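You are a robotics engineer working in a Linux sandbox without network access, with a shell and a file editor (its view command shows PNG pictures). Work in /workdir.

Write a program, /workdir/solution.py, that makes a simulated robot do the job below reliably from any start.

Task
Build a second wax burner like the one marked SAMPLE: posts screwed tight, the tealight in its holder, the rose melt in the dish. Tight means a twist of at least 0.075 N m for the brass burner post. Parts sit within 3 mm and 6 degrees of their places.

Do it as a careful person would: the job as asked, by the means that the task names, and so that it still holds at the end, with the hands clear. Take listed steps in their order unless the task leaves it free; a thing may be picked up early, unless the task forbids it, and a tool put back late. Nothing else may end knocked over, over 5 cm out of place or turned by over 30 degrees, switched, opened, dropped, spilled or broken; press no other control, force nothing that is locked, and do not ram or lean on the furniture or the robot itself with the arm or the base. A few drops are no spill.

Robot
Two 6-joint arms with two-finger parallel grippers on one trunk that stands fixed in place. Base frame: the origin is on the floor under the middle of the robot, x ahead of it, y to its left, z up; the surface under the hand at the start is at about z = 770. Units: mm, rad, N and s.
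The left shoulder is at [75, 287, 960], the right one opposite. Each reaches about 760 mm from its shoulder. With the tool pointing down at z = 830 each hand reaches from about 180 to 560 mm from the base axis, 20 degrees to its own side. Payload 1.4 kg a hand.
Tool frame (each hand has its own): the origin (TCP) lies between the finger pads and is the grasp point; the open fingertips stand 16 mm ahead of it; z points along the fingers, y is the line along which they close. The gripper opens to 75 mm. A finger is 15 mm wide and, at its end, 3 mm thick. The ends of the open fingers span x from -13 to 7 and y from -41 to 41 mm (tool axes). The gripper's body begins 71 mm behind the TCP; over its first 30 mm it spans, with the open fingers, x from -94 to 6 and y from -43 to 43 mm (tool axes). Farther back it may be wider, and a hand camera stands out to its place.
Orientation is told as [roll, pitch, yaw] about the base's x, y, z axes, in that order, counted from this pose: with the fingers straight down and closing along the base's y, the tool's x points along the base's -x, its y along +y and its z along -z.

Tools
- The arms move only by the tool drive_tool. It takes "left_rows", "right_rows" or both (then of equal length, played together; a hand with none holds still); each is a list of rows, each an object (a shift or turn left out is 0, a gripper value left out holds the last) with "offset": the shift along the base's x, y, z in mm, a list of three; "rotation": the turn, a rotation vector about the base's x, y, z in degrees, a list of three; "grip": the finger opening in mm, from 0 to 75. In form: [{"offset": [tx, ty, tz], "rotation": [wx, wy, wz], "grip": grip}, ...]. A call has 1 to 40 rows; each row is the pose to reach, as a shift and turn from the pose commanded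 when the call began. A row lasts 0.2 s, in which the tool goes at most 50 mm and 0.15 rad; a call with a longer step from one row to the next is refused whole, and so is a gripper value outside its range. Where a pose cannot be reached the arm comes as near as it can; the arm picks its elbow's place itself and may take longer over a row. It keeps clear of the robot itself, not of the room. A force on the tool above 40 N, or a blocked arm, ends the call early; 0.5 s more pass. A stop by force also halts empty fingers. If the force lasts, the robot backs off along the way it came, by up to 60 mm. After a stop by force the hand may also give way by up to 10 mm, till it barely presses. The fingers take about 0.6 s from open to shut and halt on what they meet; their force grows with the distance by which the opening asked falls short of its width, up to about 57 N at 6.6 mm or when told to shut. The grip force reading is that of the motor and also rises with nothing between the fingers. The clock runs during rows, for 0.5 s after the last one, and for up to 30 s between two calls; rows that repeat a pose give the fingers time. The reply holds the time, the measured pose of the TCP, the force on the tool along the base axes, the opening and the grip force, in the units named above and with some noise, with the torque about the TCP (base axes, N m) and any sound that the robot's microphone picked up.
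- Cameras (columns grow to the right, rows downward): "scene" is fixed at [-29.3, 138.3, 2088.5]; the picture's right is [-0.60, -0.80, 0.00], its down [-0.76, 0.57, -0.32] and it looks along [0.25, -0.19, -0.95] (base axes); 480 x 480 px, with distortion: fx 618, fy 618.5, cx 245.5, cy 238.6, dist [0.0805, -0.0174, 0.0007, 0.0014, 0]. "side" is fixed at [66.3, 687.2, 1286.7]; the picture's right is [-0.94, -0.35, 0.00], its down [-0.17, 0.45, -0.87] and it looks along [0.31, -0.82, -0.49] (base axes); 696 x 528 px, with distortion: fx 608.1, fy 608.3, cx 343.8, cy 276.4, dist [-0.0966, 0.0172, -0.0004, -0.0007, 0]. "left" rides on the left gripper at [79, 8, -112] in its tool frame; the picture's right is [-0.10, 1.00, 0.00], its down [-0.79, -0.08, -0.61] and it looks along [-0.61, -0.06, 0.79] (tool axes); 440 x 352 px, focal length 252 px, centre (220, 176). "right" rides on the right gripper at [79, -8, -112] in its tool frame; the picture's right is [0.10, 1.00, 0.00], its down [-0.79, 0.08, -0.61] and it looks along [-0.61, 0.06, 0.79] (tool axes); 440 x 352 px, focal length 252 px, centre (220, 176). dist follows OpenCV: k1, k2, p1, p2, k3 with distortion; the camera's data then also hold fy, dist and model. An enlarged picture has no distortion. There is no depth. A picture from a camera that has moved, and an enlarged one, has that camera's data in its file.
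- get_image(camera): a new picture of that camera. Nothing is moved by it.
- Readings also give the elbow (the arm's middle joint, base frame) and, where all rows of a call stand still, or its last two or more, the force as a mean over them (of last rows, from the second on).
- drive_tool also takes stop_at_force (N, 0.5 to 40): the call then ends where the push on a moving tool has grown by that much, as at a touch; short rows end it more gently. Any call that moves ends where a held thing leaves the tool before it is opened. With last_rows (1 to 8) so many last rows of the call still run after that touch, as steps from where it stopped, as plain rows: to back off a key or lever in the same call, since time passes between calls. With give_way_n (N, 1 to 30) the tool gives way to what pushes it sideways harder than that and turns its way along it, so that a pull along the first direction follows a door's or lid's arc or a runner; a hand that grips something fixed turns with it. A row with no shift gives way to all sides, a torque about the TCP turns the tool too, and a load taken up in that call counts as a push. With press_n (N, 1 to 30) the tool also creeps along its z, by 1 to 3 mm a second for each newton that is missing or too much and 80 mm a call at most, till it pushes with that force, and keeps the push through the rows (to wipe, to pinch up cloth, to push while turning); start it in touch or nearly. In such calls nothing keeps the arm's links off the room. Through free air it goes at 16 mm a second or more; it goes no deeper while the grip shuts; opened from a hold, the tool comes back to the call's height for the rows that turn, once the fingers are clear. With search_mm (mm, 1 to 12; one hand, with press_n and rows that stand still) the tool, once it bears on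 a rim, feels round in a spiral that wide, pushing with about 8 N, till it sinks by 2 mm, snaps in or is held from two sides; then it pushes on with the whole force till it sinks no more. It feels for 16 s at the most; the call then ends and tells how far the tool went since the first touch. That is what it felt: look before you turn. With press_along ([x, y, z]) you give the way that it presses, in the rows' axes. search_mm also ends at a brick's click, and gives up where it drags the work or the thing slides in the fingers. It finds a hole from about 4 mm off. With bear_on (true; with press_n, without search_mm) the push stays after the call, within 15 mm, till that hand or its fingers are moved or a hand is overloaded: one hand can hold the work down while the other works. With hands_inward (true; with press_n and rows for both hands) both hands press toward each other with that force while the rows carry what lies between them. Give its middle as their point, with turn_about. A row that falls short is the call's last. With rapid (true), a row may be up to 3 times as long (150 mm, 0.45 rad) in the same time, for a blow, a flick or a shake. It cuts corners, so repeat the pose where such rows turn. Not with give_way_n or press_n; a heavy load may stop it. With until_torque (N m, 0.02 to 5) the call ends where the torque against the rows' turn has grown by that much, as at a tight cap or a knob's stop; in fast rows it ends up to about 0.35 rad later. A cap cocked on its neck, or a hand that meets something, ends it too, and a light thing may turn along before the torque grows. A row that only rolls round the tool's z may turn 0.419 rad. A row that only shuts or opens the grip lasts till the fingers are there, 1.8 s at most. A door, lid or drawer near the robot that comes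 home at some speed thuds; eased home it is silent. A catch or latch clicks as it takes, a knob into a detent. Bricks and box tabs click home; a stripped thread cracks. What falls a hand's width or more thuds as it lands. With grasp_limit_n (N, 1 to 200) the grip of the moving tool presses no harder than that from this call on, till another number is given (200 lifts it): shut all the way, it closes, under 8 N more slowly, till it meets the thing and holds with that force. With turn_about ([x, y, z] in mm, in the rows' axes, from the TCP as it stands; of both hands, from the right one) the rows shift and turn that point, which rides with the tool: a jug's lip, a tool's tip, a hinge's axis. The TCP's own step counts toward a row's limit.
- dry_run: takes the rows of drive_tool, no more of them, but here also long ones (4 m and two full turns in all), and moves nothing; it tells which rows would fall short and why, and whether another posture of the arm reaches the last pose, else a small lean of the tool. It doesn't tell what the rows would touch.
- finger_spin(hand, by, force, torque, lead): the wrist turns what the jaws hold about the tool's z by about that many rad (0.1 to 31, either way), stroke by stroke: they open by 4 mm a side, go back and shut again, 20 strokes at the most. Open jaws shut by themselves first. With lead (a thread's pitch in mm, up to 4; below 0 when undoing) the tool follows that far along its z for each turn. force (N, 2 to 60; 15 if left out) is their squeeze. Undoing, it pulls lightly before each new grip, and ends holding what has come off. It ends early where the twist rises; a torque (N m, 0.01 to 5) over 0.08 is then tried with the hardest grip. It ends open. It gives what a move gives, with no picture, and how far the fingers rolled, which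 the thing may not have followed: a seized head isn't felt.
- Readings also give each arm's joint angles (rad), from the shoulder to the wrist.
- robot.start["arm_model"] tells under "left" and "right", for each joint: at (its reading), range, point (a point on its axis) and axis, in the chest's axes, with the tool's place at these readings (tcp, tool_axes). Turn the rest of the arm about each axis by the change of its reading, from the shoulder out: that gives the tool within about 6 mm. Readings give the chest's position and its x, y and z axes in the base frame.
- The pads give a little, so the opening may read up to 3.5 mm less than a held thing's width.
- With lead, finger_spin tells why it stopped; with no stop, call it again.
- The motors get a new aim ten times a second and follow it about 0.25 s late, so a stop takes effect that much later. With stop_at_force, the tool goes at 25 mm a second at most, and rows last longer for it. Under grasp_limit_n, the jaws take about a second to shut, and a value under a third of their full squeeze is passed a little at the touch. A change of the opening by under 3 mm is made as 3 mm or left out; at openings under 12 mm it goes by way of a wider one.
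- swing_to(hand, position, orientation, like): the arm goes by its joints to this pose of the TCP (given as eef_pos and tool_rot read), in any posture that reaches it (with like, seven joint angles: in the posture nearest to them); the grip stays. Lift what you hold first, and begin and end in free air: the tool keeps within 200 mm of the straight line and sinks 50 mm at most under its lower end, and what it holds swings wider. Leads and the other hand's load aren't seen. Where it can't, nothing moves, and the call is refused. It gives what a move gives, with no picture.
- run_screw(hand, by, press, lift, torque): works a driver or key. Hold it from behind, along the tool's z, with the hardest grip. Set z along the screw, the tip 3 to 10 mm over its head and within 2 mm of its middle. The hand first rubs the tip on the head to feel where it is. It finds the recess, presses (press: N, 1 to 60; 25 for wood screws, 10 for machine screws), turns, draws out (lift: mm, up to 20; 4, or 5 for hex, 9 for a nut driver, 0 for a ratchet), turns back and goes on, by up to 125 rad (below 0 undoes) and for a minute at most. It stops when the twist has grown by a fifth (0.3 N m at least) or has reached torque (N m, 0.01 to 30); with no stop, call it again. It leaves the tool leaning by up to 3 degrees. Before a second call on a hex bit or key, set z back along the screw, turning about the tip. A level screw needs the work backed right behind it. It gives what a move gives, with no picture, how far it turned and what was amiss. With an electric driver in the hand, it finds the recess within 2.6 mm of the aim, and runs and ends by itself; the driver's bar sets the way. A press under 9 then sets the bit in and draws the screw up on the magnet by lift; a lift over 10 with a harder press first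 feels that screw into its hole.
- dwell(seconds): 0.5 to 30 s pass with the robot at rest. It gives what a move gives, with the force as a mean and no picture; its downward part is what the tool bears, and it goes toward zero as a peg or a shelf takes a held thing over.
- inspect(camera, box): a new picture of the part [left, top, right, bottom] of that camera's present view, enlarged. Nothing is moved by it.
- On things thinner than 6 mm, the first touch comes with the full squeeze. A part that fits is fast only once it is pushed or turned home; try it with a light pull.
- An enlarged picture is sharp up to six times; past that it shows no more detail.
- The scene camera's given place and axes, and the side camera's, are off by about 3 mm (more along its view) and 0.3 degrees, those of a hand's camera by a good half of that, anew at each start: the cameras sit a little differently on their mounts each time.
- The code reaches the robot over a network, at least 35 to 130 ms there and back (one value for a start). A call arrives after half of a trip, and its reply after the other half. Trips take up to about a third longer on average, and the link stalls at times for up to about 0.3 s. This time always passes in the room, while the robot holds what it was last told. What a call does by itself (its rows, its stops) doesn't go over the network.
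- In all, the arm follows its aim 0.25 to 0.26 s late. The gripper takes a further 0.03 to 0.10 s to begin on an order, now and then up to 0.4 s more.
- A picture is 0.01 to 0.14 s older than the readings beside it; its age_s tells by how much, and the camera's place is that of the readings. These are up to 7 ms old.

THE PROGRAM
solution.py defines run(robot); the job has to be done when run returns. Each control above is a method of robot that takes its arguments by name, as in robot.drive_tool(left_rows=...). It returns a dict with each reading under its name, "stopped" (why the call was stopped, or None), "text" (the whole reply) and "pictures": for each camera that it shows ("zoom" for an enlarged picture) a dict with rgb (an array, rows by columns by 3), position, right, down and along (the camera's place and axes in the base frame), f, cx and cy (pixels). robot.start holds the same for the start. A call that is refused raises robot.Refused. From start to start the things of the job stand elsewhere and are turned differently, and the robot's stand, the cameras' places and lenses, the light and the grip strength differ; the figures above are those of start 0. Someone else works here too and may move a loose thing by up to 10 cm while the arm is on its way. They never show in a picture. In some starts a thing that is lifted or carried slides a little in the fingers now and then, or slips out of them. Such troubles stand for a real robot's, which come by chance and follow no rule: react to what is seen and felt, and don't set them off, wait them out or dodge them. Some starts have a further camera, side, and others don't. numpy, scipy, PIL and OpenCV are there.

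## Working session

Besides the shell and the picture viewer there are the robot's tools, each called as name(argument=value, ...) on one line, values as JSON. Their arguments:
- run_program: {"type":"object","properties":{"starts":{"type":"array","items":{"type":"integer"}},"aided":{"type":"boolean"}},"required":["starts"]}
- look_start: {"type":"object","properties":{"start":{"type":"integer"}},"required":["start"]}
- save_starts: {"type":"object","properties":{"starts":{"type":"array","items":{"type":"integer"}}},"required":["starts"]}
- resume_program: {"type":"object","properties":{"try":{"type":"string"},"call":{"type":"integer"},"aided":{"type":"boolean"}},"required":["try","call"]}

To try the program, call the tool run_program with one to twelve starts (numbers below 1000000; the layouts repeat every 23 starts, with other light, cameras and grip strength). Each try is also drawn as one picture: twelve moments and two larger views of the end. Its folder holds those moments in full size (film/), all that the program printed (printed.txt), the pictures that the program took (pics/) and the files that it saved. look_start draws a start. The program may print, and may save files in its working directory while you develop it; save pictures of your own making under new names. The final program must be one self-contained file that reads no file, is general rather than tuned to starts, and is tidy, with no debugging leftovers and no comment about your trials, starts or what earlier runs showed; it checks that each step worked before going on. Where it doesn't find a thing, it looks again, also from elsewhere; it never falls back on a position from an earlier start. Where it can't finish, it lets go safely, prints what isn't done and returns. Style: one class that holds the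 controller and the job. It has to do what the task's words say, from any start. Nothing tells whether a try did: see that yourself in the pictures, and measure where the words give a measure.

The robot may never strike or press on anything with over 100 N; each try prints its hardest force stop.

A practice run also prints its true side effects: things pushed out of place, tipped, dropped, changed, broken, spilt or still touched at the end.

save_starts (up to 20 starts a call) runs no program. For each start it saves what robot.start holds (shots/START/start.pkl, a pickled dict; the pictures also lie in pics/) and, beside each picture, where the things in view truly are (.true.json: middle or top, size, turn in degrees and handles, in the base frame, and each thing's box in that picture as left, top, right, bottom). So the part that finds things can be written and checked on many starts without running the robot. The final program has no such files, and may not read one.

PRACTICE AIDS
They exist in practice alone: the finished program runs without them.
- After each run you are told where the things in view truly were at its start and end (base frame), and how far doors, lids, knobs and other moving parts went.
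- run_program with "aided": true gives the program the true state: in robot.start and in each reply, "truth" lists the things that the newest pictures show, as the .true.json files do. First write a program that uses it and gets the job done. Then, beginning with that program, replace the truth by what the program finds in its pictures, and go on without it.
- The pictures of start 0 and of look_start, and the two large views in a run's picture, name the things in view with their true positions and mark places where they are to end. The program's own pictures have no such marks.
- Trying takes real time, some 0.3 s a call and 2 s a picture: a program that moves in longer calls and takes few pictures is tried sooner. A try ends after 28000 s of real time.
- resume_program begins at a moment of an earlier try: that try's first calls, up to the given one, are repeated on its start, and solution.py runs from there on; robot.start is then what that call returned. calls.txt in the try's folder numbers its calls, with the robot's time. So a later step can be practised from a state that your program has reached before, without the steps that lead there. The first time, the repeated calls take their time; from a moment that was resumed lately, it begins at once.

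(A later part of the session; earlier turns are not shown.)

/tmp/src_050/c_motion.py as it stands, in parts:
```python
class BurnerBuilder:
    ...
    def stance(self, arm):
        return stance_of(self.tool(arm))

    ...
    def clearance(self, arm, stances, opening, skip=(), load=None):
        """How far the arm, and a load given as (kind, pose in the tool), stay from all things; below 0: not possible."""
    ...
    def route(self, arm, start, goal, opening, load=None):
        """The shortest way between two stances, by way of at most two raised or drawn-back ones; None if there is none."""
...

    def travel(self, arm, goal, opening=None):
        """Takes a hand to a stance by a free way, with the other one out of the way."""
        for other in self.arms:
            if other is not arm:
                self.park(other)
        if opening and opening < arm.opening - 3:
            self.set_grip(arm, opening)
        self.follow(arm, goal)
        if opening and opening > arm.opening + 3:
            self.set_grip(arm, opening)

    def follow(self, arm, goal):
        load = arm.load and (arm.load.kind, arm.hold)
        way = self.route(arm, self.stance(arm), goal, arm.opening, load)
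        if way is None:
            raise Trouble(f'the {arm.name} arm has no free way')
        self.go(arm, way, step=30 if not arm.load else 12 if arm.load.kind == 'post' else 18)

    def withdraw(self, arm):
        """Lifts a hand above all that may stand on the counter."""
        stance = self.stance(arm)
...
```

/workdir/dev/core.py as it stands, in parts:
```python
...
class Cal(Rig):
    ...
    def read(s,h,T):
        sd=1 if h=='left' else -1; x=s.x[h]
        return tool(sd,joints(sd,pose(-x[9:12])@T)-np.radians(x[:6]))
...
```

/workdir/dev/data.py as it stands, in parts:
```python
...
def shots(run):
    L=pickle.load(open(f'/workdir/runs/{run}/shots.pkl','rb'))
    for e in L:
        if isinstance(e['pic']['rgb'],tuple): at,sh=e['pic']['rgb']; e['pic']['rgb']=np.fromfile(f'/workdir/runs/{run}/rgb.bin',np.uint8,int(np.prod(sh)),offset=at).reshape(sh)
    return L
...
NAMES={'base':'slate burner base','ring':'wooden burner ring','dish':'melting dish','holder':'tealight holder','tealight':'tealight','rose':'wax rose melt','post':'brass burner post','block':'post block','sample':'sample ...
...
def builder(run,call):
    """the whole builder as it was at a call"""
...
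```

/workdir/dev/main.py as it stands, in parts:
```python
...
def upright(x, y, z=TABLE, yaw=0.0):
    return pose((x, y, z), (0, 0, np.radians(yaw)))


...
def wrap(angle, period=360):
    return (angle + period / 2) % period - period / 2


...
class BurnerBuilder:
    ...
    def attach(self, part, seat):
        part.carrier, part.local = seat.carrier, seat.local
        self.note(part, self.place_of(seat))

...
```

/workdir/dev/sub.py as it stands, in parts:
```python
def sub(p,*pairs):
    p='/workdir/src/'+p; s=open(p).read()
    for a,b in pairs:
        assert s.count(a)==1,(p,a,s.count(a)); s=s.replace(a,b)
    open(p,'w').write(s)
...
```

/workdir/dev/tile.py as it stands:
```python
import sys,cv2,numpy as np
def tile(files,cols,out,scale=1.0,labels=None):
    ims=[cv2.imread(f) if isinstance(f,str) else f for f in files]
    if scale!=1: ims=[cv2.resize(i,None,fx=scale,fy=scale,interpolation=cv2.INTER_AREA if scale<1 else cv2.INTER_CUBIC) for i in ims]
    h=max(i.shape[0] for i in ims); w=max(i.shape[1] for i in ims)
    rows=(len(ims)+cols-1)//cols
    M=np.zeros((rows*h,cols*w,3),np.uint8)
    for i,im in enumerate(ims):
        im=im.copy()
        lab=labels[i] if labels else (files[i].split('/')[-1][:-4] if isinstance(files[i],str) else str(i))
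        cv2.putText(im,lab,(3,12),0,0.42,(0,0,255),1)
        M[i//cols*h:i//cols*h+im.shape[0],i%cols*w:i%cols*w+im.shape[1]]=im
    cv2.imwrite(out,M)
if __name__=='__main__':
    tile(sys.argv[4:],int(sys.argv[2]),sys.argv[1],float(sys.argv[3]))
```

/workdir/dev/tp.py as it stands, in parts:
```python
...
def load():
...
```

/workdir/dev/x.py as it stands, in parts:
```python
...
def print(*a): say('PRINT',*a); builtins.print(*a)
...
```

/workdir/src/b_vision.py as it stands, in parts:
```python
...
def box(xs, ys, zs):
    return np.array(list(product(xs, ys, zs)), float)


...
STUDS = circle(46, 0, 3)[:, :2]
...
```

```bash
cd /workdir/dev; cat > tight.py <<'E'
from data import *
import re
for run in sys.argv[1:]:
    L=pickle.load(open(f'/workdir/runs/{run}/shots.pkl','rb')); log=open(f'/workdir/runs/{run}/log.txt').read().split('\n')
    stops=[int(l.split()[1]) for l in log if l.strip().startswith('STOP') and 'torque' in l]
    marks=[(int(l.split()[0]),l.split()[2:]) for l in log if re.match(r'\d+ \d+s (screw|mount_post|install)',l)]
    for (c,w),(d,w2) in zip(marks,marks[1:]):
        if w[0]!='screw': continue
        name=' '.join(w[1:3]); seq=[]
        for e in L:
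            if c<e['call']<=d and e['truth']:
                B=[t for t in e['truth'] if t['name']==NAMES['base']]; P=[t for t in e['truth'] if t['name']==NAMES['post']]; p=e['parts'][name].pose
                if B and P and p is not None:
                    t=min(P,key=lambda t:np.linalg.norm(p[:2,3]-t['centre'][:2])); seq.append((e['call'],wrap(t['yaw']-B[0]['yaw']),B[0]['yaw']))
        out=[]
        for a,b in list(zip(seq,seq[1:]))[-7:]: out.append('%s%4d/%3d'%('S' if any(a[0]<s<=b[0] for s in stops) else ' ',-wrap(b[1]-a[1]),-wrap(b[2]-a[2])))
        print(run[-4:],name,' '.join(out))
E
PYTHONPATH=.:$PYTHONPATH python3 tight.py $(cd ../runs; ls -d 052*)
```

```text
1151 post 1   135/  3   138/  3     0/  0     0/  0     0/  0     0/  0     0/  0
1151 post 1    46/  0    47/  0    46/  0     0/  0    47/  0 S   9/ 32     0/  0
1151 post 2    46/  0    47/  0    46/  0     0/  0    45/  0 S   5/  8     0/  0
1151 post 3   139/  0   140/  0   137/  2 S  43/  0     0/  0 S   6/  1     0/  0
1152 post 1     0/  0     0/  0   140/  1   135/  3   139/  3     0/  0     0/  0
1152 post 1     0/  0    42/  0    44/  0 S  30/  1     0/  0 S  -1/  1     0/  0
1152 post 2    46/  0    47/  0    46/  0     0/  0    38/  8     8/ 37     0/  0
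1152 post 3    45/  1     0/  0    44/  1 S  11/  2     0/  0 S   3/  0     0/  0
1154 post 1    45/  1    47/  0    45/  2     0/  0    43/  0 S   7/ 13     0/  0
1154 post 2    46/  1     0/  0    42/  1 S   9/  1     0/  0 S  -1/  1     0/  0
1154 post 3 
1154 post 3 
1154 post 3 
1154 post 3 
1154 post 3 
1155 post 1    46/  0    47/  0    47/  0     0/  0    45/  1 S   4/  6     0/  0
1155 post 3    46/  1     0/  0    44/  1 S   8/  1     0/  0 S   0/  1     0/  0
1155 post 2    47/  0    48/  0     0/  0 S  43/  0     0/  0 S   3/  1     0/  0
1157 post 1    44/  1    45/  1    46/  0     0/  0    45/  2 S  31/  3     0/  0
1157 post 3    47/  0    46/  1     0/  0 S  42/  0     0/  0 S  -2/  1     0/  0
1157 post 2    46/  0     0/  0    46/  0 S   2/  2     0/  0 S  -1/  0     0/  0
1158 post 1    47/  0    46/  0     0/  0 S  46/  0     0/  0 S   2/  2     0/  0
1158 post 2    43/  2    47/  0    47/  0     0/  0    46/  0 S   9/  9     0/  0
1158 post 3    47/  0    48/ -1     0/  0 S  37/  0     0/  0 S   3/  0     0/  0
1159 post 3     0/  0    46/  0    48/  0    47/  0     0/  0 S  30/  6     0/  0
1159 post 2    46/  1    46/  0    45/  2     0/  0    40/  6 S  12/  3     0/  0
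1159 post 1    46/  0     0/  0    46/  0 S  11/  2     0/  0 S  -2/  4     0/  0
1160 post 1    47/  0    46/  0     0/  0 S  42/  2     0/  0 S  -3/  0     0/  0
1160 post 2   139/  1   140/  0    44/  0 S   8/  1     0/  0 S  -2/  2     1/  0
1160 post 3    46/  0    46/  0     0/  0 S  44/  1     0/  0 S  -2/  0     0/  0
1161 post 1     0/  0    47/  0    48/ -1    47/  0     0/  0 S  34/ 10     0/  0
1161 post 2    46/  1     0/  0    44/  1 S  16/  2     0/  0 S  -1/  1     0/  0
1161 post 3    46/  0    46/  0     0/  0 S  43/  1     0/  0 S  -3/  0     0/  0
1162 post 1    47/  0    47/  0     0/  0 S  32/  4     0/  0 S   6/  4     0/  0
1162 post 2   142/  0   137/  2    45/  0 S  12/  1     0/  0 S  -2/  1     0/  0
1162 post 3    47/  0     0/  0    47/  0 S  28/  2     0/  0 S   0/  0     0/  0
1163 post 1    46/  0     0/  0    45/  1 S  -2/  3     0/  0 S   1/  0     0/  0
1163 post 2    46/  0    46/  0     0/  0 S  30/  1     0/  0 S  -1/  2     0/  0
1163 post 3    47/  0     0/  0    44/  1 S   7/  0     0/  0 S   0/  0     0/  0
1171 post 1    47/  0    46/  0     0/  0 S  36/  1     0/  0 S   4/  0     0/  0
1171 post 3    47/  0    46/  0    47/  0     0/  0    44/  1 S   2/  8     0/  0
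1171 post 2    47/  0     1/  0    44/  1 S   3/  1     0/  0 S  -1/  0     0/  0
```

```bash
cd /workdir/dev; cp -r ../src /tmp/src_052; cat > /tmp/e.py <<'E'
from sub import sub
sub('c_motion.py',
('''    def travel(self, arm, goal, opening=None):''','''    def way_out(self, arm, stance, load):
        """Small steps from a cramped stance into the open, each to the roomiest stance near by."""
        steps, way = box(*[(-1, 0, 1)] * 3) * 5, [stance]
        steps = np.array([[*shift, *turn] for shift in steps for turn in 0.6 * steps])
        for _ in range(25):
            nearby = way[-1] + steps
            room = self.clearance(arm, nearby, arm.opening, (), load)
            way.append(nearby[np.argmax(room + 0.15 * steps[:, 2] - 0.02 * np.abs(nearby[:, 4:] - [20, 0]).sum(1))])
            if room.max() > 40:
                break
        return way

    def travel(self, arm, goal, opening=None):'''),
('''        way = self.route(arm, self.stance(arm), goal, arm.opening, load)
        if way is None:
''','''        way = self.route(arm, self.stance(arm), goal, arm.opening, load)
        if way is None and self.clearance(arm, [goal], arm.opening, (), load)[0] >= 0:
            leaving, arriving = self.way_out(arm, self.stance(arm), load), self.way_out(arm, goal, load)[::-1]
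            way = self.route(arm, leaving[-1], arriving[0], arm.opening, load)
            way = way and [*leaving[1:], *way, *arriving[1:]]
        if way is None:
'''))
E
PYTHONPATH=. python3 /tmp/e.py; ./mk; grep -n "^def box" -A6 ../src/b_vision.py
cat > /tmp/q.py <<'E'
from data import *
import time
run='052_start1154'
j=builder(run,562)
mv=pickle.load(open(f'/workdir/runs/{run}/moves.pkl','rb'))
a=j.arms[0]
j.readings.update(mv[-1][2])
p=j.parts['post 3']; a.load=None; a.opening=mv[-1][2]['left_opening']
j.attach(p,Record(carrier=j.base,local=upright(*STUDS[2],24)))
s=j.stance(a); t=time.time()
w=j.way_out(a,s,None); print(time.time()-t)
for x,c in zip(w,j.clearance(a,w,a.opening)): print(x,c)
print(j.route(a,w[-1],np.array([270,400,980,0,15,0.]),a.opening))
E
PYTHONPATH=.:$PYTHONPATH python3 /tmp/q.py
```

```text
2095 solution.py
25:def box(xs, ys, zs):
26-    return np.array(list(product(xs, ys, zs)), float)
27-
28-
29-def rectangle(half_x, half_y, z):
30-    corners = [(-half_x, -half_y, z), (half_x, -half_y, z), (half_x, half_y, z), (-half_x, half_y, z)]
31-    return list(zip(corners, corners[1:] + corners[:1]))
0.8534951210021973
[350.46 -76.84 867.33  31.38  50.37   1.57] 3.870504379272461
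[355.46 -71.84 872.33  34.38  53.37  -1.43] 4.529397010803223
[355.46 -71.84 877.33  37.38  56.37  -4.43] 4.894989967346191
[355.46 -71.84 882.33  40.38  59.37  -7.43] 5.217829704284668
[360.46 -66.84 887.33  43.38  56.37 -10.43] 7.207516670227051
[365.46 -61.84 892.33  46.38  53.37 -10.43] 10.555362701416016
[370.46 -56.84 897.33  49.38  50.37 -13.43] 17.771635055541992
[375.46 -51.84 902.33  52.38  47.37 -16.43] 26.02977180480957
[375.46 -51.84 907.33  49.38  44.37 -16.43] 29.293489456176758
[375.46 -51.84 912.33  49.38  44.37 -13.43] 32.023780822753906
[375.46 -51.84 917.33  46.38  47.37 -13.43] 35.143924713134766
[375.46 -51.84 922.33  43.38  47.37 -10.43] 38.82472229003906
[380.46 -56.84 927.33  40.38  50.37 -10.43] 42.756404876708984
[array([380.46, -56.84, 927.33,  40.38,  50.37, -10.43]), array([270., 400., 980.,   0.,  15.,   0.]), array([270., 400., 980.,   0.,  15.,   0.])]
```

```bash
cd /workdir; dev/mk job
```

```text
2197 solution.py
```

run_program(starts=[1173,1176,1177,1179,1187,1188,1189,1190,1191,1192,1193,1195], aided=true)

```text
start 1173: the program ran to its end; ended at 1801 s after 874 calls; force stops 0; side effects: none; picture: runs/053_start1173/film.png
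truly, at the start (base frame, mm): slate burner base middle [434.0, -13.0, 784.0], turned -1.0 degrees; tealight holder middle [306.0, -213.0, 777.0], turned 171.0 degrees; tealight middle [335.0, -394.0, 778.0], turned 141.0 degrees; wooden burner ring middle [435.0, -230.0, 776.0], turned -97.0 degrees; melting dish middle [304.0, 49.0, 782.0], turned -73.0 degrees; wax rose melt middle [361.0, 286.0, 787.0], turned -61.0 degrees; brass burner post middle [574.0, 99.0, 824.0], turned -99.0 degrees; brass burner post middle [565.0, 45.0, 824.0], turned -99.0 degrees; brass burner post middle [557.0, -9.0, 824.0], turned -99.0 degrees; sample wax burner middle [632.0, -230.0, 846.0], turned -90.0 degrees; small candle box middle [618.0, 40.0, 1147.0], turned -92.0 degrees; post block middle [565.0, 45.0, 781.0], turned -99.0 degrees; small candle box middle [628.0, 140.0, 1147.0], turned -95.0 degrees; small candle box middle [618.0, 230.0, 1147.0], turned -85.0 degrees; six-petal silicone mould middle [628.0, -400.0, 1119.0], turned 90.0 degrees; top hutch drawer middle [427.0, -300.0, 604.0], slid to 0.0 (shut 0.0, open 368.0)
truly, at the end (base frame, mm): slate burner base middle [355.0, -70.0, 784.0], turned -28.0 degrees; tealight holder middle [356.0, -71.0, 793.0], turned 163.0 degrees; tealight middle [356.0, -71.0, 799.0], turned -136.0 degrees; wooden burner ring middle [355.0, -70.0, 881.0], turned -148.0 degrees; melting dish middle [355.0, -70.0, 887.0], turned -147.0 degrees; wax rose melt middle [355.0, -69.0, 896.0], turned -170.0 degrees; brass burner post middle [377.0, -29.0, 838.0], turned -172.0 degrees; brass burner post middle [309.0, -72.0, 838.0], turned -127.0 degrees; brass burner post middle [380.0, -109.0, 838.0], turned -41.0 degrees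; measuring jug middle [415.0, -582.0, 830.0], turned 70.0 degrees; six-petal silicone mould middle [628.0, -400.0, 1119.0], turned 90.0 degrees; nine-petal silicone mould middle [628.0, -510.0, 1119.0], turned 120.0 degrees; small candle box middle [628.0, 320.0, 1147.0], turned -90.0 degrees; small candle box middle [618.0, 230.0, 1147.0], turned -85.0 degrees; top hutch drawer middle [427.0, -300.0, 604.0], slid to 0.0 (shut 0.0, open 368.0); sample wax burner middle [632.0, -230.0, 846.0], turned -90.0 degrees
truly, parts that move: top hutch drawer slides from 0 (shut) to 368 (open) mm: 0 at the start, 0 to 0 on the way, 0 at the end; middle hutch drawer slides from 0 (shut) to 368 (open) mm: 0 at the start, 0 to 0 on the way, 0 at the end; left hutch door turns from 0 (shut) to 108 (open) degrees: 0 at the start, 0 to 0 on the way, 0 at the end
The wax burner is built.

start 1176: the program ran to its end; ended at 1640 s after 778 calls; force stops 0; side effects: none; picture: runs/053_start1176/film.png
truly, at the start (base frame, mm): slate burner base middle [405.0, 9.0, 784.0], turned 179.0 degrees; tealight holder middle [547.0, 82.0, 777.0], turned 133.0 degrees; tealight middle [339.0, -244.0, 778.0], turned 130.0 degrees; wooden burner ring middle [462.0, -147.0, 776.0], turned -90.0 degrees; melting dish middle [336.0, 205.0, 782.0], turned 60.0 degrees; wax rose melt middle [472.0, 370.0, 787.0], turned -90.0 degrees; brass burner post middle [446.0, 248.0, 824.0], turned -88.0 degrees; brass burner post middle [449.0, 193.0, 824.0], turned -88.0 degrees; brass burner post middle [451.0, 138.0, 824.0], turned -88.0 degrees; post block middle [449.0, 193.0, 781.0], turned -88.0 degrees; small candle box middle [618.0, 280.0, 1147.0], turned -85.0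 degrees; small candle box middle [628.0, 190.0, 1147.0], turned -95.0 degrees; small candle box middle [618.0, 90.0, 1147.0], turned -92.0 degrees; sample wax burner middle [632.0, -180.0, 846.0], turned -90.0 degrees; six-petal silicone mould middle [628.0, -350.0, 1119.0], turned 90.0 degrees
truly, at the end (base frame, mm): slate burner base middle [356.0, 29.0, 784.0], turned 168.0 degrees; tealight holder middle [356.0, 29.0, 793.0], turned 76.0 degrees; tealight middle [357.0, 29.0, 799.0], turned 139.0 degrees; wooden burner ring middle [356.0, 29.0, 881.0], turned -72.0 degrees; melting dish middle [357.0, 29.0, 887.0], turned 38.0 degrees; wax rose melt middle [356.0, 29.0, 896.0], turned -143.0 degrees; brass burner post middle [400.0, 43.0, 838.0], turned 166.0 degrees; brass burner post middle [322.0, 60.0, 838.0], turned -141.0 degrees; brass burner post middle [347.0, -16.0, 838.0], turned -93.0 degrees; measuring jug middle [414.0, -533.0, 830.0], turned 70.0 degrees; post block middle [444.0, 193.0, 781.0], turned -86.0 degrees; six-petal silicone mould middle [628.0, -350.0, 1119.0], turned 90.0 degrees; nine-petal silicone mould middle [628.0, -460.0, 1119.0], turned 120.0 degrees; small candle box middle [628.0, 370.0, 1147.0], turned -90.0 degrees; small candle box middle [618.0, 280.0, 1147.0], turned -85.0 degrees; four-petal silicone mould middle [628.0, -580.0, 1119.0], turned 150.0 degrees
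truly, parts that move: top hutch drawer slides from 0 (shut) to 368 (open) mm: 0 at the start, 0 to 0 on the way, 0 at the end; middle hutch drawer slides from 0 (shut) to 368 (open) mm: 0 at the start, 0 to 0 on the way, 0 at the end; left hutch door turns from 0 (shut) to 108 (open) degrees: 0 at the start, 0 to 0 on the way, 0 at the end
The wax burner is built.

start 1177: the program ran to its end; ended at 1719 s after 804 calls; force stops 0; side effects: none; picture: runs/053_start1177/film.png
truly, at the start (base frame, mm): slate burner base middle [497.0, 5.0, 784.0], turned 65.0 degrees; tealight holder middle [367.0, 73.0, 777.0], turned 89.0 degrees; tealight middle [367.0, -3.0, 778.0], turned 142.0 degrees; wooden burner ring middle [442.0, -246.0, 776.0], turned 65.0 degrees; melting dish middle [371.0, 165.0, 782.0], turned -179.0 degrees; wax rose melt middle [285.0, 173.0, 787.0], turned -94.0 degrees; brass burner post middle [541.0, 291.0, 824.0], turned -123.0 degrees; brass burner post middle [511.0, 245.0, 824.0], turned -123.0 degrees; brass burner post middle [481.0, 199.0, 824.0], turned -123.0 degrees; post block middle [511.0, 245.0, 781.0], turned -123.0 degrees; small candle box middle [618.0, 280.0, 1147.0], turned -85.0 degrees; small candle box middle [628.0, 190.0, 1147.0], turned -95.0 degrees; small candle box middle [618.0, 90.0, 1147.0], turned -92.0 degrees; small candle box middle [628.0, 370.0, 1147.0], turned -90.0 degrees; sample wax burner middle [632.0, -180.0, 846.0], turned -90.0 degrees
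truly, at the end (base frame, mm): slate burner base middle [320.0, -14.0, 784.0], turned 8.0 degrees; tealight holder middle [320.0, -13.0, 793.0], turned -10.0 degrees; tealight middle [319.0, -14.0, 799.0], turned -161.0 degrees; wooden burner ring middle [319.0, -13.0, 881.0], turned 128.0 degrees; melting dish middle [319.0, -14.0, 887.0], turned 177.0 degrees; wax rose melt middle [320.0, -14.0, 896.0], turned -116.0 degrees; brass burner post middle [283.0, -42.0, 838.0], turned -172.0 degrees; brass burner post middle [313.0, 32.0, 838.0], turned 171.0 degrees; brass burner post middle [362.0, -31.0, 838.0], turned 106.0 degrees; measuring jug middle [414.0, -533.0, 830.0], turned 70.0 degrees; post block middle [501.0, 244.0, 781.0], turned -125.0 degrees; six-petal silicone mould middle [628.0, -350.0, 1119.0], turned 90.0 degrees; small candle box middle [628.0, 370.0, 1147.0], turned -90.0 degrees; small candle box middle [618.0, 280.0, 1147.0], turned -85.0 degrees; top hutch drawer middle [427.0, -250.0, 604.0], slid to 0.0 (shut 0.0, open 368.0); small candle box middle [628.0, 190.0, 1147.0], turned -95.0 degrees
truly, parts that move: top hutch drawer slides from 0 (shut) to 368 (open) mm: 0 at the start, 0 to 0 on the way, 0 at the end; middle hutch drawer slides from 0 (shut) to 368 (open) mm: 0 at the start, 0 to 0 on the way, 0 at the end; left hutch door turns from 0 (shut) to 108 (open) degrees: 0 at the start, 0 to 0 on the way, 0 at the end
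The wax burner is built.

start 1179: the program ran to its end; ended at 1750 s after 815 calls; force stops 0; side effects: none; picture: runs/053_start1179/film.png
truly, at the start (base frame, mm): slate burner base middle [446.0, 17.0, 784.0], turned -114.0 degrees; tealight holder middle [407.0, -330.0, 777.0], turned -146.0 degrees; tealight middle [331.0, -119.0, 778.0], turned 130.0 degrees; wooden burner ring middle [455.0, -199.0, 776.0], turned -83.0 degrees; melting dish middle [306.0, 176.0, 782.0], turned 90.0 degrees; wax rose melt middle [547.0, 321.0, 787.0], turned -77.0 degrees; brass burner post middle [422.0, 283.0, 824.0], turned -79.0 degrees; brass burner post middle [432.0, 228.0, 824.0], turned -79.0 degrees; brass burner post middle [443.0, 174.0, 824.0], turned -79.0 degrees; post block middle [432.0, 228.0, 781.0], turned -79.0 degrees; small candle box middle [618.0, 280.0, 1147.0], turned -85.0 degrees; small candle box middle [628.0, 190.0, 1147.0], turned -95.0 degrees; small candle box middle [628.0, 370.0, 1147.0], turned -90.0 degrees; small candle box middle [618.0, 90.0, 1147.0], turned -92.0 degrees; sample wax burner middle [632.0, -180.0, 846.0], turned -90.0 degrees
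truly, at the end (base frame, mm): slate burner base middle [362.0, 36.0, 784.0], turned -143.0 degrees; tealight holder middle [363.0, 35.0, 793.0], turned -114.0 degrees; tealight middle [362.0, 36.0, 799.0], turned -153.0 degrees; wooden burner ring middle [362.0, 35.0, 881.0], turned -23.0 degrees; melting dish middle [361.0, 36.0, 887.0], turned 96.0 degrees; wax rose melt middle [362.0, 37.0, 896.0], turned -121.0 degrees; brass burner post middle [380.0, 78.0, 838.0], turned -136.0 degrees; brass burner post middle [316.0, 30.0, 838.0], turned -84.0 degrees; brass burner post middle [390.0, -1.0, 838.0], turned -51.0 degrees; measuring jug middle [414.0, -533.0, 830.0], turned 70.0 degrees; post block middle [426.0, 228.0, 781.0], turned -80.0 degrees; six-petal silicone mould middle [628.0, -350.0, 1119.0], turned 90.0 degrees; nine-petal silicone mould middle [628.0, -460.0, 1119.0], turned 120.0 degrees; small candle box middle [628.0, 370.0, 1147.0], turned -90.0 degrees; small candle box middle [618.0, 280.0, 1147.0], turned -85.0 degrees; top hutch drawer middle [427.0, -250.0, 604.0], slid to 0.0 (shut 0.0, open 368.0)
truly, parts that move: top hutch drawer slides from 0 (shut) to 368 (open) mm: 0 at the start, 0 to 0 on the way, 0 at the end; left hutch door turns from 0 (shut) to 108 (open) degrees: 0 at the start, 0 to 0 on the way, 0 at the end; middle hutch drawer slides from 0 (shut) to 368 (open) mm: 0 at the start, 0 to 0 on the way, 0 at the end
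The wax burner is built.

start 1187: the program ran to its end; ended at 1745 s after 857 calls; force stops 0; side effects: none; picture: runs/053_start1187/film.png
truly, at the start (base frame, mm): slate burner base middle [587.0, -173.0, 784.0], turned -94.0 degrees; tealight holder middle [438.0, -73.0, 777.0], turned 176.0 degrees; tealight middle [398.0, -217.0, 778.0], turned -78.0 degrees; wooden burner ring middle [440.0, -341.0, 776.0], turned -111.0 degrees; melting dish middle [319.0, 3.0, 782.0], turned -72.0 degrees; wax rose melt middle [402.0, 156.0, 787.0], turned -159.0 degrees; brass burner post middle [487.0, 155.0, 824.0], turned -92.0 degrees; brass burner post middle [485.0, 100.0, 824.0], turned -92.0 degrees; brass burner post middle [483.0, 45.0, 824.0], turned -92.0 degrees; small candle box middle [618.0, -60.0, 1147.0], turned -92.0 degrees; post block middle [485.0, 100.0, 781.0], turned -92.0 degrees; small candle box middle [628.0, 40.0, 1147.0], turned -95.0 degrees; sample wax burner middle [632.0, -330.0, 846.0], turned -90.0 degrees; small candle box middle [628.0, 220.0, 1147.0], turned -90.0 degrees
truly, at the end (base frame, mm): slate burner base middle [358.0, -74.0, 784.0], turned -121.0 degrees; tealight holder middle [358.0, -74.0, 793.0], turned 125.0 degrees; tealight middle [357.0, -74.0, 799.0], turned 1.0 degrees; wooden burner ring middle [358.0, -73.0, 881.0], turned -121.0 degrees; melting dish middle [358.0, -73.0, 887.0], turned -84.0 degrees; wax rose melt middle [359.0, -74.0, 896.0], turned 170.0 degrees; brass burner post middle [359.0, -28.0, 838.0], turned -151.0 degrees; brass burner post middle [318.0, -96.0, 838.0], turned -91.0 degrees; brass burner post middle [398.0, -98.0, 838.0], turned 120.0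 degrees; measuring jug middle [415.0, -682.0, 830.0], turned 70.0 degrees; six-petal silicone mould middle [628.0, -500.0, 1119.0], turned 90.0 degrees; top hutch drawer middle [427.0, -400.0, 604.0], slid to 0.0 (shut 0.0, open 368.0); sample wax burner middle [632.0, -330.0, 846.0], turned -90.0 degrees; post block middle [480.0, 100.0, 781.0], turned -91.0 degrees; small candle box middle [628.0, 220.0, 1147.0], turned -90.0 degrees
truly, parts that move: top hutch drawer slides from 0 (shut) to 368 (open) mm: 0 at the start, 0 to 0 on the way, 0 at the end; left hutch door turns from 0 (shut) to 108 (open) degrees: 0 at the start, 0 to 0 on the way, 0 at the end; middle hutch drawer slides from 0 (shut) to 368 (open) mm: 0 at the start, 0 to 0 on the way, 0 at the end
The wax burner is built.

start 1188: the program ran to its end; ended at 1730 s after 833 calls; force stops 0; side effects: none; picture: runs/053_start1188/film.png
truly, at the start (base frame, mm): slate burner base middle [546.0, -92.0, 784.0], turned -43.0 degrees; tealight holder middle [377.0, -115.0, 777.0], turned -82.0 degrees; tealight middle [321.0, -371.0, 778.0], turned 106.0 degrees; wooden burner ring middle [364.0, -252.0, 776.0], turned -82.0 degrees; melting dish middle [331.0, 74.0, 782.0], turned -60.0 degrees; wax rose melt middle [523.0, 38.0, 787.0], turned -141.0 degrees; brass burner post middle [423.0, 194.0, 824.0], turned -89.0 degrees; brass burner post middle [425.0, 139.0, 824.0], turned -89.0 degrees; brass burner post middle [426.0, 84.0, 824.0], turned -89.0 degrees; post block middle [425.0, 139.0, 781.0], turned -89.0 degrees; small candle box middle [618.0, 180.0, 1147.0], turned -85.0 degrees; small candle box middle [628.0, 90.0, 1147.0], turned -95.0 degrees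; small candle box middle [618.0, -10.0, 1147.0], turned -92.0 degrees; small candle box middle [628.0, 270.0, 1147.0], turned -90.0 degrees; sample wax burner middle [632.0, -280.0, 846.0], turned -90.0 degrees
truly, at the end (base frame, mm): slate burner base middle [336.0, -42.0, 784.0], turned -91.0 degrees; tealight holder middle [336.0, -42.0, 793.0], turned -137.0 degrees; tealight middle [336.0, -42.0, 799.0], turned -126.0 degrees; wooden burner ring middle [335.0, -42.0, 881.0], turned -91.0 degrees; melting dish middle [335.0, -42.0, 887.0], turned -48.0 degrees; wax rose melt middle [336.0, -42.0, 896.0], turned -85.0 degrees; brass burner post middle [382.0, -43.0, 838.0], turned 160.0 degrees; brass burner post middle [314.0, -2.0, 838.0], turned -145.0 degrees; brass burner post middle [312.0, -82.0, 838.0], turned -60.0 degrees; measuring jug middle [415.0, -632.0, 830.0], turned 70.0 degrees; post block middle [421.0, 138.0, 781.0], turned -87.0 degrees; top hutch drawer middle [427.0, -350.0, 604.0], slid to 0.0 (shut 0.0, open 368.0); small candle box middle [628.0, 270.0, 1147.0], turned -90.0 degrees; sample wax burner middle [632.0, -280.0, 846.0], turned -90.0 degrees; small candle box middle [618.0, 180.0, 1147.0], turned -85.0 degrees
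truly, parts that move: top hutch drawer slides from 0 (shut) to 368 (open) mm: 0 at the start, 0 to 0 on the way, 0 at the end; middle hutch drawer slides from 0 (shut) to 368 (open) mm: 0 at the start, 0 to 0 on the way, 0 at the end; left hutch door turns from 0 (shut) to 108 (open) degrees: 0 at the start, 0 to 0 on the way, 0 at the end
The wax burner is built.

start 1189: the program ran to its end; ended at 1632 s after 763 calls; force stops 0; side effects: none; picture: runs/053_start1189/film.png
truly, at the start (base frame, mm): slate burner base middle [339.0, -46.0, 784.0], turned 24.0 degrees; tealight holder middle [513.0, -97.0, 777.0], turned 103.0 degrees; tealight middle [309.0, -249.0, 778.0], turned 154.0 degrees; wooden burner ring middle [429.0, -226.0, 776.0], turned -100.0 degrees; melting dish middle [344.0, 110.0, 782.0], turned -116.0 degrees; wax rose melt middle [342.0, 199.0, 787.0], turned 169.0 degrees; brass burner post middle [552.0, 156.0, 824.0], turned -106.0 degrees; brass burner post middle [537.0, 104.0, 824.0], turned -106.0 degrees; brass burner post middle [521.0, 51.0, 824.0], turned -106.0 degrees; post block middle [537.0, 104.0, 781.0], turned -106.0 degrees; small candle box middle [628.0, 140.0, 1147.0], turned -95.0 degrees; small candle box middle [618.0, 230.0, 1147.0], turned -85.0 degrees; small candle box middle [618.0, 40.0, 1147.0], turned -92.0 degrees; small candle box middle [628.0, 320.0, 1147.0], turned -90.0 degrees
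truly, at the end (base frame, mm): slate burner base middle [341.0, -32.0, 784.0], turned 2.0 degrees; tealight holder middle [341.0, -33.0, 793.0], turned 101.0 degrees; tealight middle [340.0, -33.0, 799.0], turned 115.0 degrees; wooden burner ring middle [341.0, -32.0, 881.0], turned -118.0 degrees; melting dish middle [342.0, -32.0, 887.0], turned -129.0 degrees; wax rose melt middle [342.0, -33.0, 896.0], turned 141.0 degrees; brass burner post middle [302.0, -56.0, 838.0], turned -115.0 degrees; brass burner post middle [340.0, 14.0, 838.0], turned 162.0 degrees; brass burner post middle [382.0, -54.0, 838.0], turned -24.0 degrees; measuring jug middle [415.0, -582.0, 830.0], turned 70.0 degrees; six-petal silicone mould middle [628.0, -400.0, 1119.0], turned 90.0 degrees; small candle box middle [628.0, 320.0, 1147.0], turned -90.0 degrees; top hutch drawer middle [427.0, -300.0, 604.0], slid to 0.0 (shut 0.0, open 368.0); small candle box middle [618.0, 230.0, 1147.0], turned -85.0 degrees; sample wax burner middle [632.0, -230.0, 846.0], turned -90.0 degrees; post block middle [529.0, 99.0, 781.0], turned -107.0 degrees
truly, parts that move: top hutch drawer slides from 0 (shut) to 368 (open) mm: 0 at the start, 0 to 0 on the way, 0 at the end; middle hutch drawer slides from 0 (shut) to 368 (open) mm: 0 at the start, 0 to 0 on the way, 0 at the end; left hutch door turns from 0 (shut) to 108 (open) degrees: 0 at the start, 0 to 0 on the way, 0 at the end
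The wax burner is built.

start 1190: the program ran to its end; ended at 1848 s after 885 calls; force stops 0; side effects: none; picture: runs/053_start1190/film.png
truly, at the start (base frame, mm): slate burner base middle [568.0, 46.0, 784.0], turned 105.0 degrees; tealight holder middle [399.0, 20.0, 777.0], turned -114.0 degrees; tealight middle [378.0, -220.0, 778.0], turned 25.0 degrees; wooden burner ring middle [506.0, -175.0, 776.0], turned 119.0 degrees; melting dish middle [373.0, 150.0, 782.0], turned 155.0 degrees; wax rose melt middle [591.0, 345.0, 787.0], turned 9.0 degrees; brass burner post middle [448.0, 353.0, 824.0], turned -92.0 degrees; brass burner post middle [446.0, 298.0, 824.0], turned -92.0 degrees; brass burner post middle [444.0, 243.0, 824.0], turned -92.0 degrees; post block middle [446.0, 298.0, 781.0], turned -92.0 degrees; small candle box middle [668.0, 330.0, 1147.0], turned -85.0 degrees; small candle box middle [678.0, 240.0, 1147.0], turned -95.0 degrees; small candle box middle [668.0, 140.0, 1147.0], turned -92.0 degrees; small candle box middle [678.0, 420.0, 1147.0], turned -90.0 degrees
truly, at the end (base frame, mm): slate burner base middle [383.0, -48.0, 784.0], turned 84.0 degrees; tealight holder middle [383.0, -47.0, 793.0], turned -164.0 degrees; tealight middle [383.0, -47.0, 799.0], turned 69.0 degrees; wooden burner ring middle [383.0, -47.0, 881.0], turned 84.0 degrees; melting dish middle [382.0, -47.0, 887.0], turned 149.0 degrees; wax rose melt middle [381.0, -47.0, 896.0], turned -40.0 degrees; brass burner post middle [411.0, -10.0, 838.0], turned -180.0 degrees; brass burner post middle [338.0, -43.0, 838.0], turned -129.0 degrees; brass burner post middle [402.0, -90.0, 838.0], turned -151.0 degrees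; measuring jug middle [465.0, -482.0, 830.0], turned 70.0 degrees; post block middle [438.0, 294.0, 781.0], turned -91.0 degrees; nine-petal silicone mould middle [678.0, -410.0, 1119.0], turned 120.0 degrees; small candle box middle [668.0, 330.0, 1147.0], turned -85.0 degrees; small candle box middle [678.0, 420.0, 1147.0], turned -90.0 degrees; six-petal silicone mould middle [678.0, -300.0, 1119.0], turned 90.0 degrees
truly, parts that move: top hutch drawer slides from 0 (shut) to 368 (open) mm: 0 at the start, 0 to 0 on the way, 0 at the end; left hutch door turns from 0 (shut) to 108 (open) degrees: 0 at the start, 0 to 0 on the way, 0 at the end; middle hutch drawer slides from 0 (shut) to 368 (open) mm: 0 at the start, 0 to 0 on the way, 0 at the end
The wax burner is built.

start 1191: the program ran to its end; ended at 1795 s after 846 calls; force stops 0; side effects: none; picture: runs/053_start1191/film.png
truly, at the start (base frame, mm): slate burner base middle [425.0, -53.0, 784.0], turned -17.0 degrees; tealight holder middle [318.0, -264.0, 777.0], turned -166.0 degrees; tealight middle [318.0, -191.0, 778.0], turned 127.0 degrees; wooden burner ring middle [434.0, -220.0, 776.0], turned 3.0 degrees; melting dish middle [283.0, -4.0, 782.0], turned -168.0 degrees; wax rose melt middle [512.0, 223.0, 787.0], turned 66.0 degrees; brass burner post middle [346.0, 250.0, 824.0], turned -69.0 degrees; brass burner post middle [365.0, 198.0, 824.0], turned -69.0 degrees; brass burner post middle [384.0, 147.0, 824.0], turned -69.0 degrees; post block middle [365.0, 198.0, 781.0], turned -69.0 degrees; small candle box middle [628.0, 140.0, 1147.0], turned -95.0 degrees; small candle box middle [618.0, 230.0, 1147.0], turned -85.0 degrees; small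 candle box middle [618.0, 40.0, 1147.0], turned -92.0 degrees; sample wax burner middle [632.0, -230.0, 846.0], turned -90.0 degrees; small candle box middle [628.0, 320.0, 1147.0], turned -90.0 degrees; six-petal silicone mould middle [628.0, -400.0, 1119.0], turned 90.0 degrees
truly, at the end (base frame, mm): slate burner base middle [366.0, -50.0, 784.0], turned -36.0 degrees; tealight holder middle [366.0, -51.0, 793.0], turned 170.0 degrees; tealight middle [366.0, -52.0, 799.0], turned 171.0 degrees; wooden burner ring middle [366.0, -50.0, 881.0], turned -36.0 degrees; melting dish middle [365.0, -48.0, 887.0], turned 136.0 degrees; wax rose melt middle [366.0, -49.0, 896.0], turned 25.0 degrees; brass burner post middle [393.0, -13.0, 838.0], turned -149.0 degrees; brass burner post middle [320.0, -45.0, 838.0], turned -85.0 degrees; brass burner post middle [384.0, -92.0, 838.0], turned -39.0 degrees; measuring jug middle [414.0, -583.0, 830.0], turned 70.0 degrees; post block middle [359.0, 199.0, 781.0], turned -70.0 degrees; six-petal silicone mould middle [628.0, -400.0, 1119.0], turned 90.0 degrees; nine-petal silicone mould middle [628.0, -510.0, 1119.0], turned 120.0 degrees; small candle box middle [628.0, 320.0, 1147.0], turned -90.0 degrees; small candle box middle [618.0, 230.0, 1147.0], turned -85.0 degrees; top hutch drawer middle [427.0, -300.0, 604.0], slid to 0.0 (shut 0.0, open 368.0)
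truly, parts that move: top hutch drawer slides from 0 (shut) to 368 (open) mm: 0 at the start, 0 to 0 on the way, 0 at the end; left hutch door turns from 0 (shut) to 108 (open) degrees: 0 at the start, 0 to 0 on the way, 0 at the end; middle hutch drawer slides from 0 (shut) to 368 (open) mm: 0 at the start, 0 to 0 on the way, 0 at the end
The wax burner is built.

start 1192: the program ran to its end; ended at 1703 s after 849 calls; force stops 0; side effects: none; picture: runs/053_start1192/film.png
truly, at the start (base frame, mm): slate burner base middle [461.0, 45.0, 784.0], turned -89.0 degrees; tealight holder middle [333.0, 82.0, 777.0], turned 93.0 degrees; tealight middle [436.0, -245.0, 778.0], turned -143.0 degrees; wooden burner ring middle [444.0, -103.0, 776.0], turned -88.0 degrees; melting dish middle [322.0, -5.0, 782.0], turned -124.0 degrees; wax rose melt middle [457.0, 387.0, 787.0], turned 134.0 degrees; brass burner post middle [418.0, 269.0, 824.0], turned -101.0 degrees; brass burner post middle [408.0, 215.0, 824.0], turned -101.0 degrees; brass burner post middle [398.0, 161.0, 824.0], turned -101.0 degrees; post block middle [408.0, 215.0, 781.0], turned -101.0 degrees; small candle box middle [618.0, 90.0, 1147.0], turned -92.0 degrees; small candle box middle [628.0, 190.0, 1147.0], turned -95.0 degrees; small candle box middle [618.0, 280.0, 1147.0], turned -85.0 degrees; small candle box middle [628.0, 370.0, 1147.0], turned -90.0 degrees; sample wax burner middle [632.0, -180.0, 846.0], turned -90.0 degrees
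truly, at the end (base frame, mm): slate burner base middle [344.0, 17.0, 784.0], turned -122.0 degrees; tealight holder middle [344.0, 17.0, 793.0], turned 65.0 degrees; tealight middle [344.0, 17.0, 799.0], turned -125.0 degrees; wooden burner ring middle [344.0, 17.0, 881.0], turned -2.0 degrees; melting dish middle [344.0, 18.0, 887.0], turned -105.0 degrees; wax rose melt middle [345.0, 18.0, 896.0], turned 87.0 degrees; brass burner post middle [303.0, -4.0, 838.0], turned -116.0 degrees; brass burner post middle [345.0, 63.0, 838.0], turned -141.0 degrees; brass burner post middle [383.0, -7.0, 838.0], turned -45.0 degrees; measuring jug middle [415.0, -532.0, 830.0], turned 70.0 degrees; post block middle [403.0, 215.0, 781.0], turned -102.0 degrees; small candle box middle [628.0, 370.0, 1147.0], turned -90.0 degrees; small candle box middle [618.0, 280.0, 1147.0], turned -85.0 degrees; top hutch drawer middle [427.0, -250.0, 604.0], slid to 0.0 (shut 0.0, open 368.0); small candle box middle [628.0, 190.0, 1147.0], turned -95.0 degrees
truly, parts that move: top hutch drawer slides from 0 (shut) to 368 (open) mm: 0 at the start, 0 to 0 on the way, 0 at the end; middle hutch drawer slides from 0 (shut) to 368 (open) mm: 0 at the start, 0 to 0 on the way, 0 at the end; left hutch door turns from 0 (shut) to 108 (open) degrees: 0 at the start, 0 to 0 on the way, 0 at the end
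The wax burner is built.

start 1193: the program ran to its end; ended at 1707 s after 817 calls; force stops 0; side effects: none; picture: runs/053_start1193/film.png
truly, at the start (base frame, mm): slate burner base middle [489.0, 27.0, 784.0], turned -121.0 degrees; tealight holder middle [356.0, -85.0, 777.0], turned -162.0 degrees; tealight middle [320.0, -163.0, 778.0], turned 4.0 degrees; wooden burner ring middle [434.0, -264.0, 776.0], turned -3.0 degrees; melting dish middle [324.0, 155.0, 782.0], turned -35.0 degrees; wax rose melt middle [334.0, 325.0, 787.0], turned 156.0 degrees; brass burner post middle [472.0, 312.0, 824.0], turned -80.0 degrees; brass burner post middle [482.0, 258.0, 824.0], turned -80.0 degrees; brass burner post middle [492.0, 204.0, 824.0], turned -80.0 degrees; post block middle [482.0, 258.0, 781.0], turned -80.0 degrees; small candle box middle [618.0, 280.0, 1147.0], turned -85.0 degrees; small candle box middle [628.0, 190.0, 1147.0], turned -95.0 degrees; small candle box middle [618.0, 90.0, 1147.0], turned -92.0 degrees; small candle box middle [628.0, 370.0, 1147.0], turned -90.0 degrees; sample wax burner middle [632.0, -180.0, 846.0], turned -90.0 degrees
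truly, at the end (base frame, mm): slate burner base middle [367.0, 43.0, 784.0], turned 149.0 degrees; tealight holder middle [368.0, 42.0, 793.0], turned 157.0 degrees; tealight middle [367.0, 43.0, 799.0], turned -28.0 degrees; wooden burner ring middle [367.0, 43.0, 881.0], turned 29.0 degrees; melting dish middle [366.0, 43.0, 887.0], turned -61.0 degrees; wax rose melt middle [365.0, 43.0, 896.0], turned 105.0 degrees; brass burner post middle [413.0, 42.0, 838.0], turned 178.0 degrees; brass burner post middle [345.0, 83.0, 838.0], turned -121.0 degrees; brass burner post middle [343.0, 3.0, 838.0], turned -111.0 degrees; measuring jug middle [415.0, -532.0, 830.0], turned 70.0 degrees; post block middle [473.0, 257.0, 781.0], turned -80.0 degrees; six-petal silicone mould middle [628.0, -350.0, 1119.0], turned 90.0 degrees; small candle box middle [628.0, 370.0, 1147.0], turned -90.0 degrees; small candle box middle [618.0, 280.0, 1147.0], turned -85.0 degrees; top hutch drawer middle [427.0, -250.0, 604.0], slid to 0.0 (shut 0.0, open 368.0); small candle box middle [628.0, 190.0, 1147.0], turned -95.0 degrees
truly, parts that move: top hutch drawer slides from 0 (shut) to 368 (open) mm: 0 at the start, 0 to 0 on the way, 0 at the end; left hutch door turns from 0 (shut) to 108 (open) degrees: 0 at the start, 0 to 0 on the way, 0 at the end; middle hutch drawer slides from 0 (shut) to 368 (open) mm: 0 at the start, 0 to 0 on the way, 0 at the end
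The wax burner is built.

start 1195: the program ran to its end; ended at 1689 s after 819 calls; force stops 0; side effects: none; picture: runs/053_start1195/film.png
truly, at the start (base frame, mm): slate burner base middle [409.0, 25.0, 784.0], turned -89.0 degrees; tealight holder middle [330.0, -137.0, 777.0], turned 51.0 degrees; tealight middle [302.0, -26.0, 778.0], turned -57.0 degrees; wooden burner ring middle [407.0, -271.0, 776.0], turned -110.0 degrees; melting dish middle [465.0, -132.0, 782.0], turned 86.0 degrees; wax rose melt middle [364.0, 219.0, 787.0], turned -137.0 degrees; brass burner post middle [447.0, 268.0, 824.0], turned -88.0 degrees; brass burner post middle [448.0, 213.0, 824.0], turned -88.0 degrees; brass burner post middle [450.0, 158.0, 824.0], turned -88.0 degrees; post block middle [448.0, 213.0, 781.0], turned -88.0 degrees; small candle box middle [618.0, 280.0, 1147.0], turned -85.0 degrees; small candle box middle [628.0, 190.0, 1147.0], turned -95.0 degrees; small candle box middle [618.0, 90.0, 1147.0], turned -92.0 degrees; small candle box middle [628.0, 370.0, 1147.0], turned -90.0 degrees; sample wax burner middle [632.0, -180.0, 846.0], turned -90.0 degrees
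truly, at the end (base frame, mm): slate burner base middle [356.0, 71.0, 784.0], turned -106.0 degrees; tealight holder middle [356.0, 72.0, 793.0], turned 40.0 degrees; tealight middle [356.0, 72.0, 799.0], turned 47.0 degrees; wooden burner ring middle [356.0, 72.0, 881.0], turned -106.0 degrees; melting dish middle [357.0, 72.0, 887.0], turned 97.0 degrees; wax rose melt middle [357.0, 72.0, 896.0], turned -152.0 degrees; brass burner post middle [400.0, 59.0, 838.0], turned 146.0 degrees; brass burner post middle [344.0, 116.0, 838.0], turned -138.0 degrees; brass burner post middle [323.0, 39.0, 838.0], turned -60.0 degrees; measuring jug middle [414.0, -533.0, 830.0], turned 70.0 degrees; post block middle [441.0, 215.0, 781.0], turned -87.0 degrees; six-petal silicone mould middle [628.0, -350.0, 1119.0], turned 90.0 degrees; nine-petal silicone mould middle [628.0, -460.0, 1119.0], turned 120.0 degrees; small candle box middle [628.0, 370.0, 1147.0], turned -90.0 degrees; small candle box middle [618.0, 280.0, 1147.0], turned -85.0 degrees; four-petal silicone mould middle [628.0, -580.0, 1119.0], turned 150.0 degrees
truly, parts that move: top hutch drawer slides from 0 (shut) to 368 (open) mm: 0 at the start, 0 to 0 on the way, 0 at the end; middle hutch drawer slides from 0 (shut) to 368 (open) mm: 0 at the start, 0 to 0 on the way, 0 at the end; left hutch door turns from 0 (shut) to 108 (open) degrees: 0 at the start, 0 to 0 on the way, 0 at the end
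The wax burner is built.
```

```bash
cd /workdir/dev; for r in ../runs/053_*; do echo $r; ./lg $r | grep '!!!' | cut -c1-160; done; PYTHONPATH=.:$PYTHONPATH python3 tight.py $(cd ../runs; ls -d 053*) | cut -c1-12,45-
```

```text
../runs/053_start1173
736 !!! go Trouble(the left arm was stopped: stopped in row 12 (left hand): the held thing left the tool; the commanded pose is now the measured one)
795 !!! go Trouble(the left arm was stopped: stopped in row 6 (left hand): the held thing left the tool; the commanded pose is now the measured one)
../runs/053_start1176
../runs/053_start1177
../runs/053_start1179
../runs/053_start1187
../runs/053_start1188
../runs/053_start1189
../runs/053_start1190
249 !!! put Trouble(the place for the post 1 has shifted)
../runs/053_start1191
../runs/053_start1192
../runs/053_start1193
../runs/053_start1195
1173 post 1  42/  1     0/  0 S   3/  0     0/  0
1173 post 3   0/  0    45/  1 S   9/  6     0/  0
1173 post 2  41/  1     1/ -1 S   1/  1     0/  0
1176 post 3  47/  0     0/  0 S  31/  6     0/  0
1176 post 2   0/  0    44/  2 S  16/ 10     0/  0
1176 post 1  38/  1     0/  0 S   1/  0     0/  0
1177 post 1   0/  0    43/  3    10/ 33     0/  0
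1177 post 2  19/  1     0/  0 S   0/  0     0/  0
1177 post 3  21/  0     0/  0 S  -2/  1     0/  0
1179 post 1  -1/  3     0/  0 S  -1/  2     0/  0
1179 post 3  42/  0     0/  0 S   3/  2     0/  0
1179 post 2  39/  0     0/  0 S   6/  0     0/  0
1187 post 1   0/  0    41/  4     1/ 22     0/  0
1187 post 3   0/  0    46/  1 S  16/  5     0/  0
1187 post 2  41/  1     1/  0 S   5/  1     0/  0
1188 post 3   0/  0    38/  8 S   9/ 15     0/  0
1188 post 2  13/  2     1/  0 S  -2/  1     0/  0
1188 post 1  43/  0     0/  0 S   2/  0     0/  0
1189 post 1  31/  0     0/  0 S   4/  3     0/  0
1189 post 2  10/  2     0/  0 S   0/  0     0/  0
1189 post 3  41/  0     0/  0 S   2/  2     0/  0
1190 post 1  39/  0     0/  0 S   6/  4     0/  0
1190 post 3  10/  1     0/  0 S  -2/  2     0/  0
1190 post 2  -1/  3     1/  0 S  -2/  1     0/  0
1191 post 1   4/  3     0/  0 S  -2/  5     1/  0
1191 post 3  45/  0     0/  0 S   3/  1     0/  0
1191 post 2  41/  0     0/  0 S   4/  1     0/  0
1192 post 1  41/  1     0/  0 S   2/  0     0/  0
1192 post 2  42/  0     0/  0 S   5/  2     0/  0
1192 post 3  41/  0     0/  0 S  -1/  0     0/  0
1193 post 1   0/  0    46/  0     4/ 41     0/  0
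1193 post 3   3/  0     0/  0 S  -1/  0     0/  0
1193 post 2  52/  1     0/  0 S  -2/  0     0/  0
1195 post 3  42/  1     0/  0 S   2/  4     0/  0
1195 post 2 138/  0    44/  1 S  12/ 11     0/  0
1195 post 1  37/  0     0/  0 S   3/  1     0/  0
```

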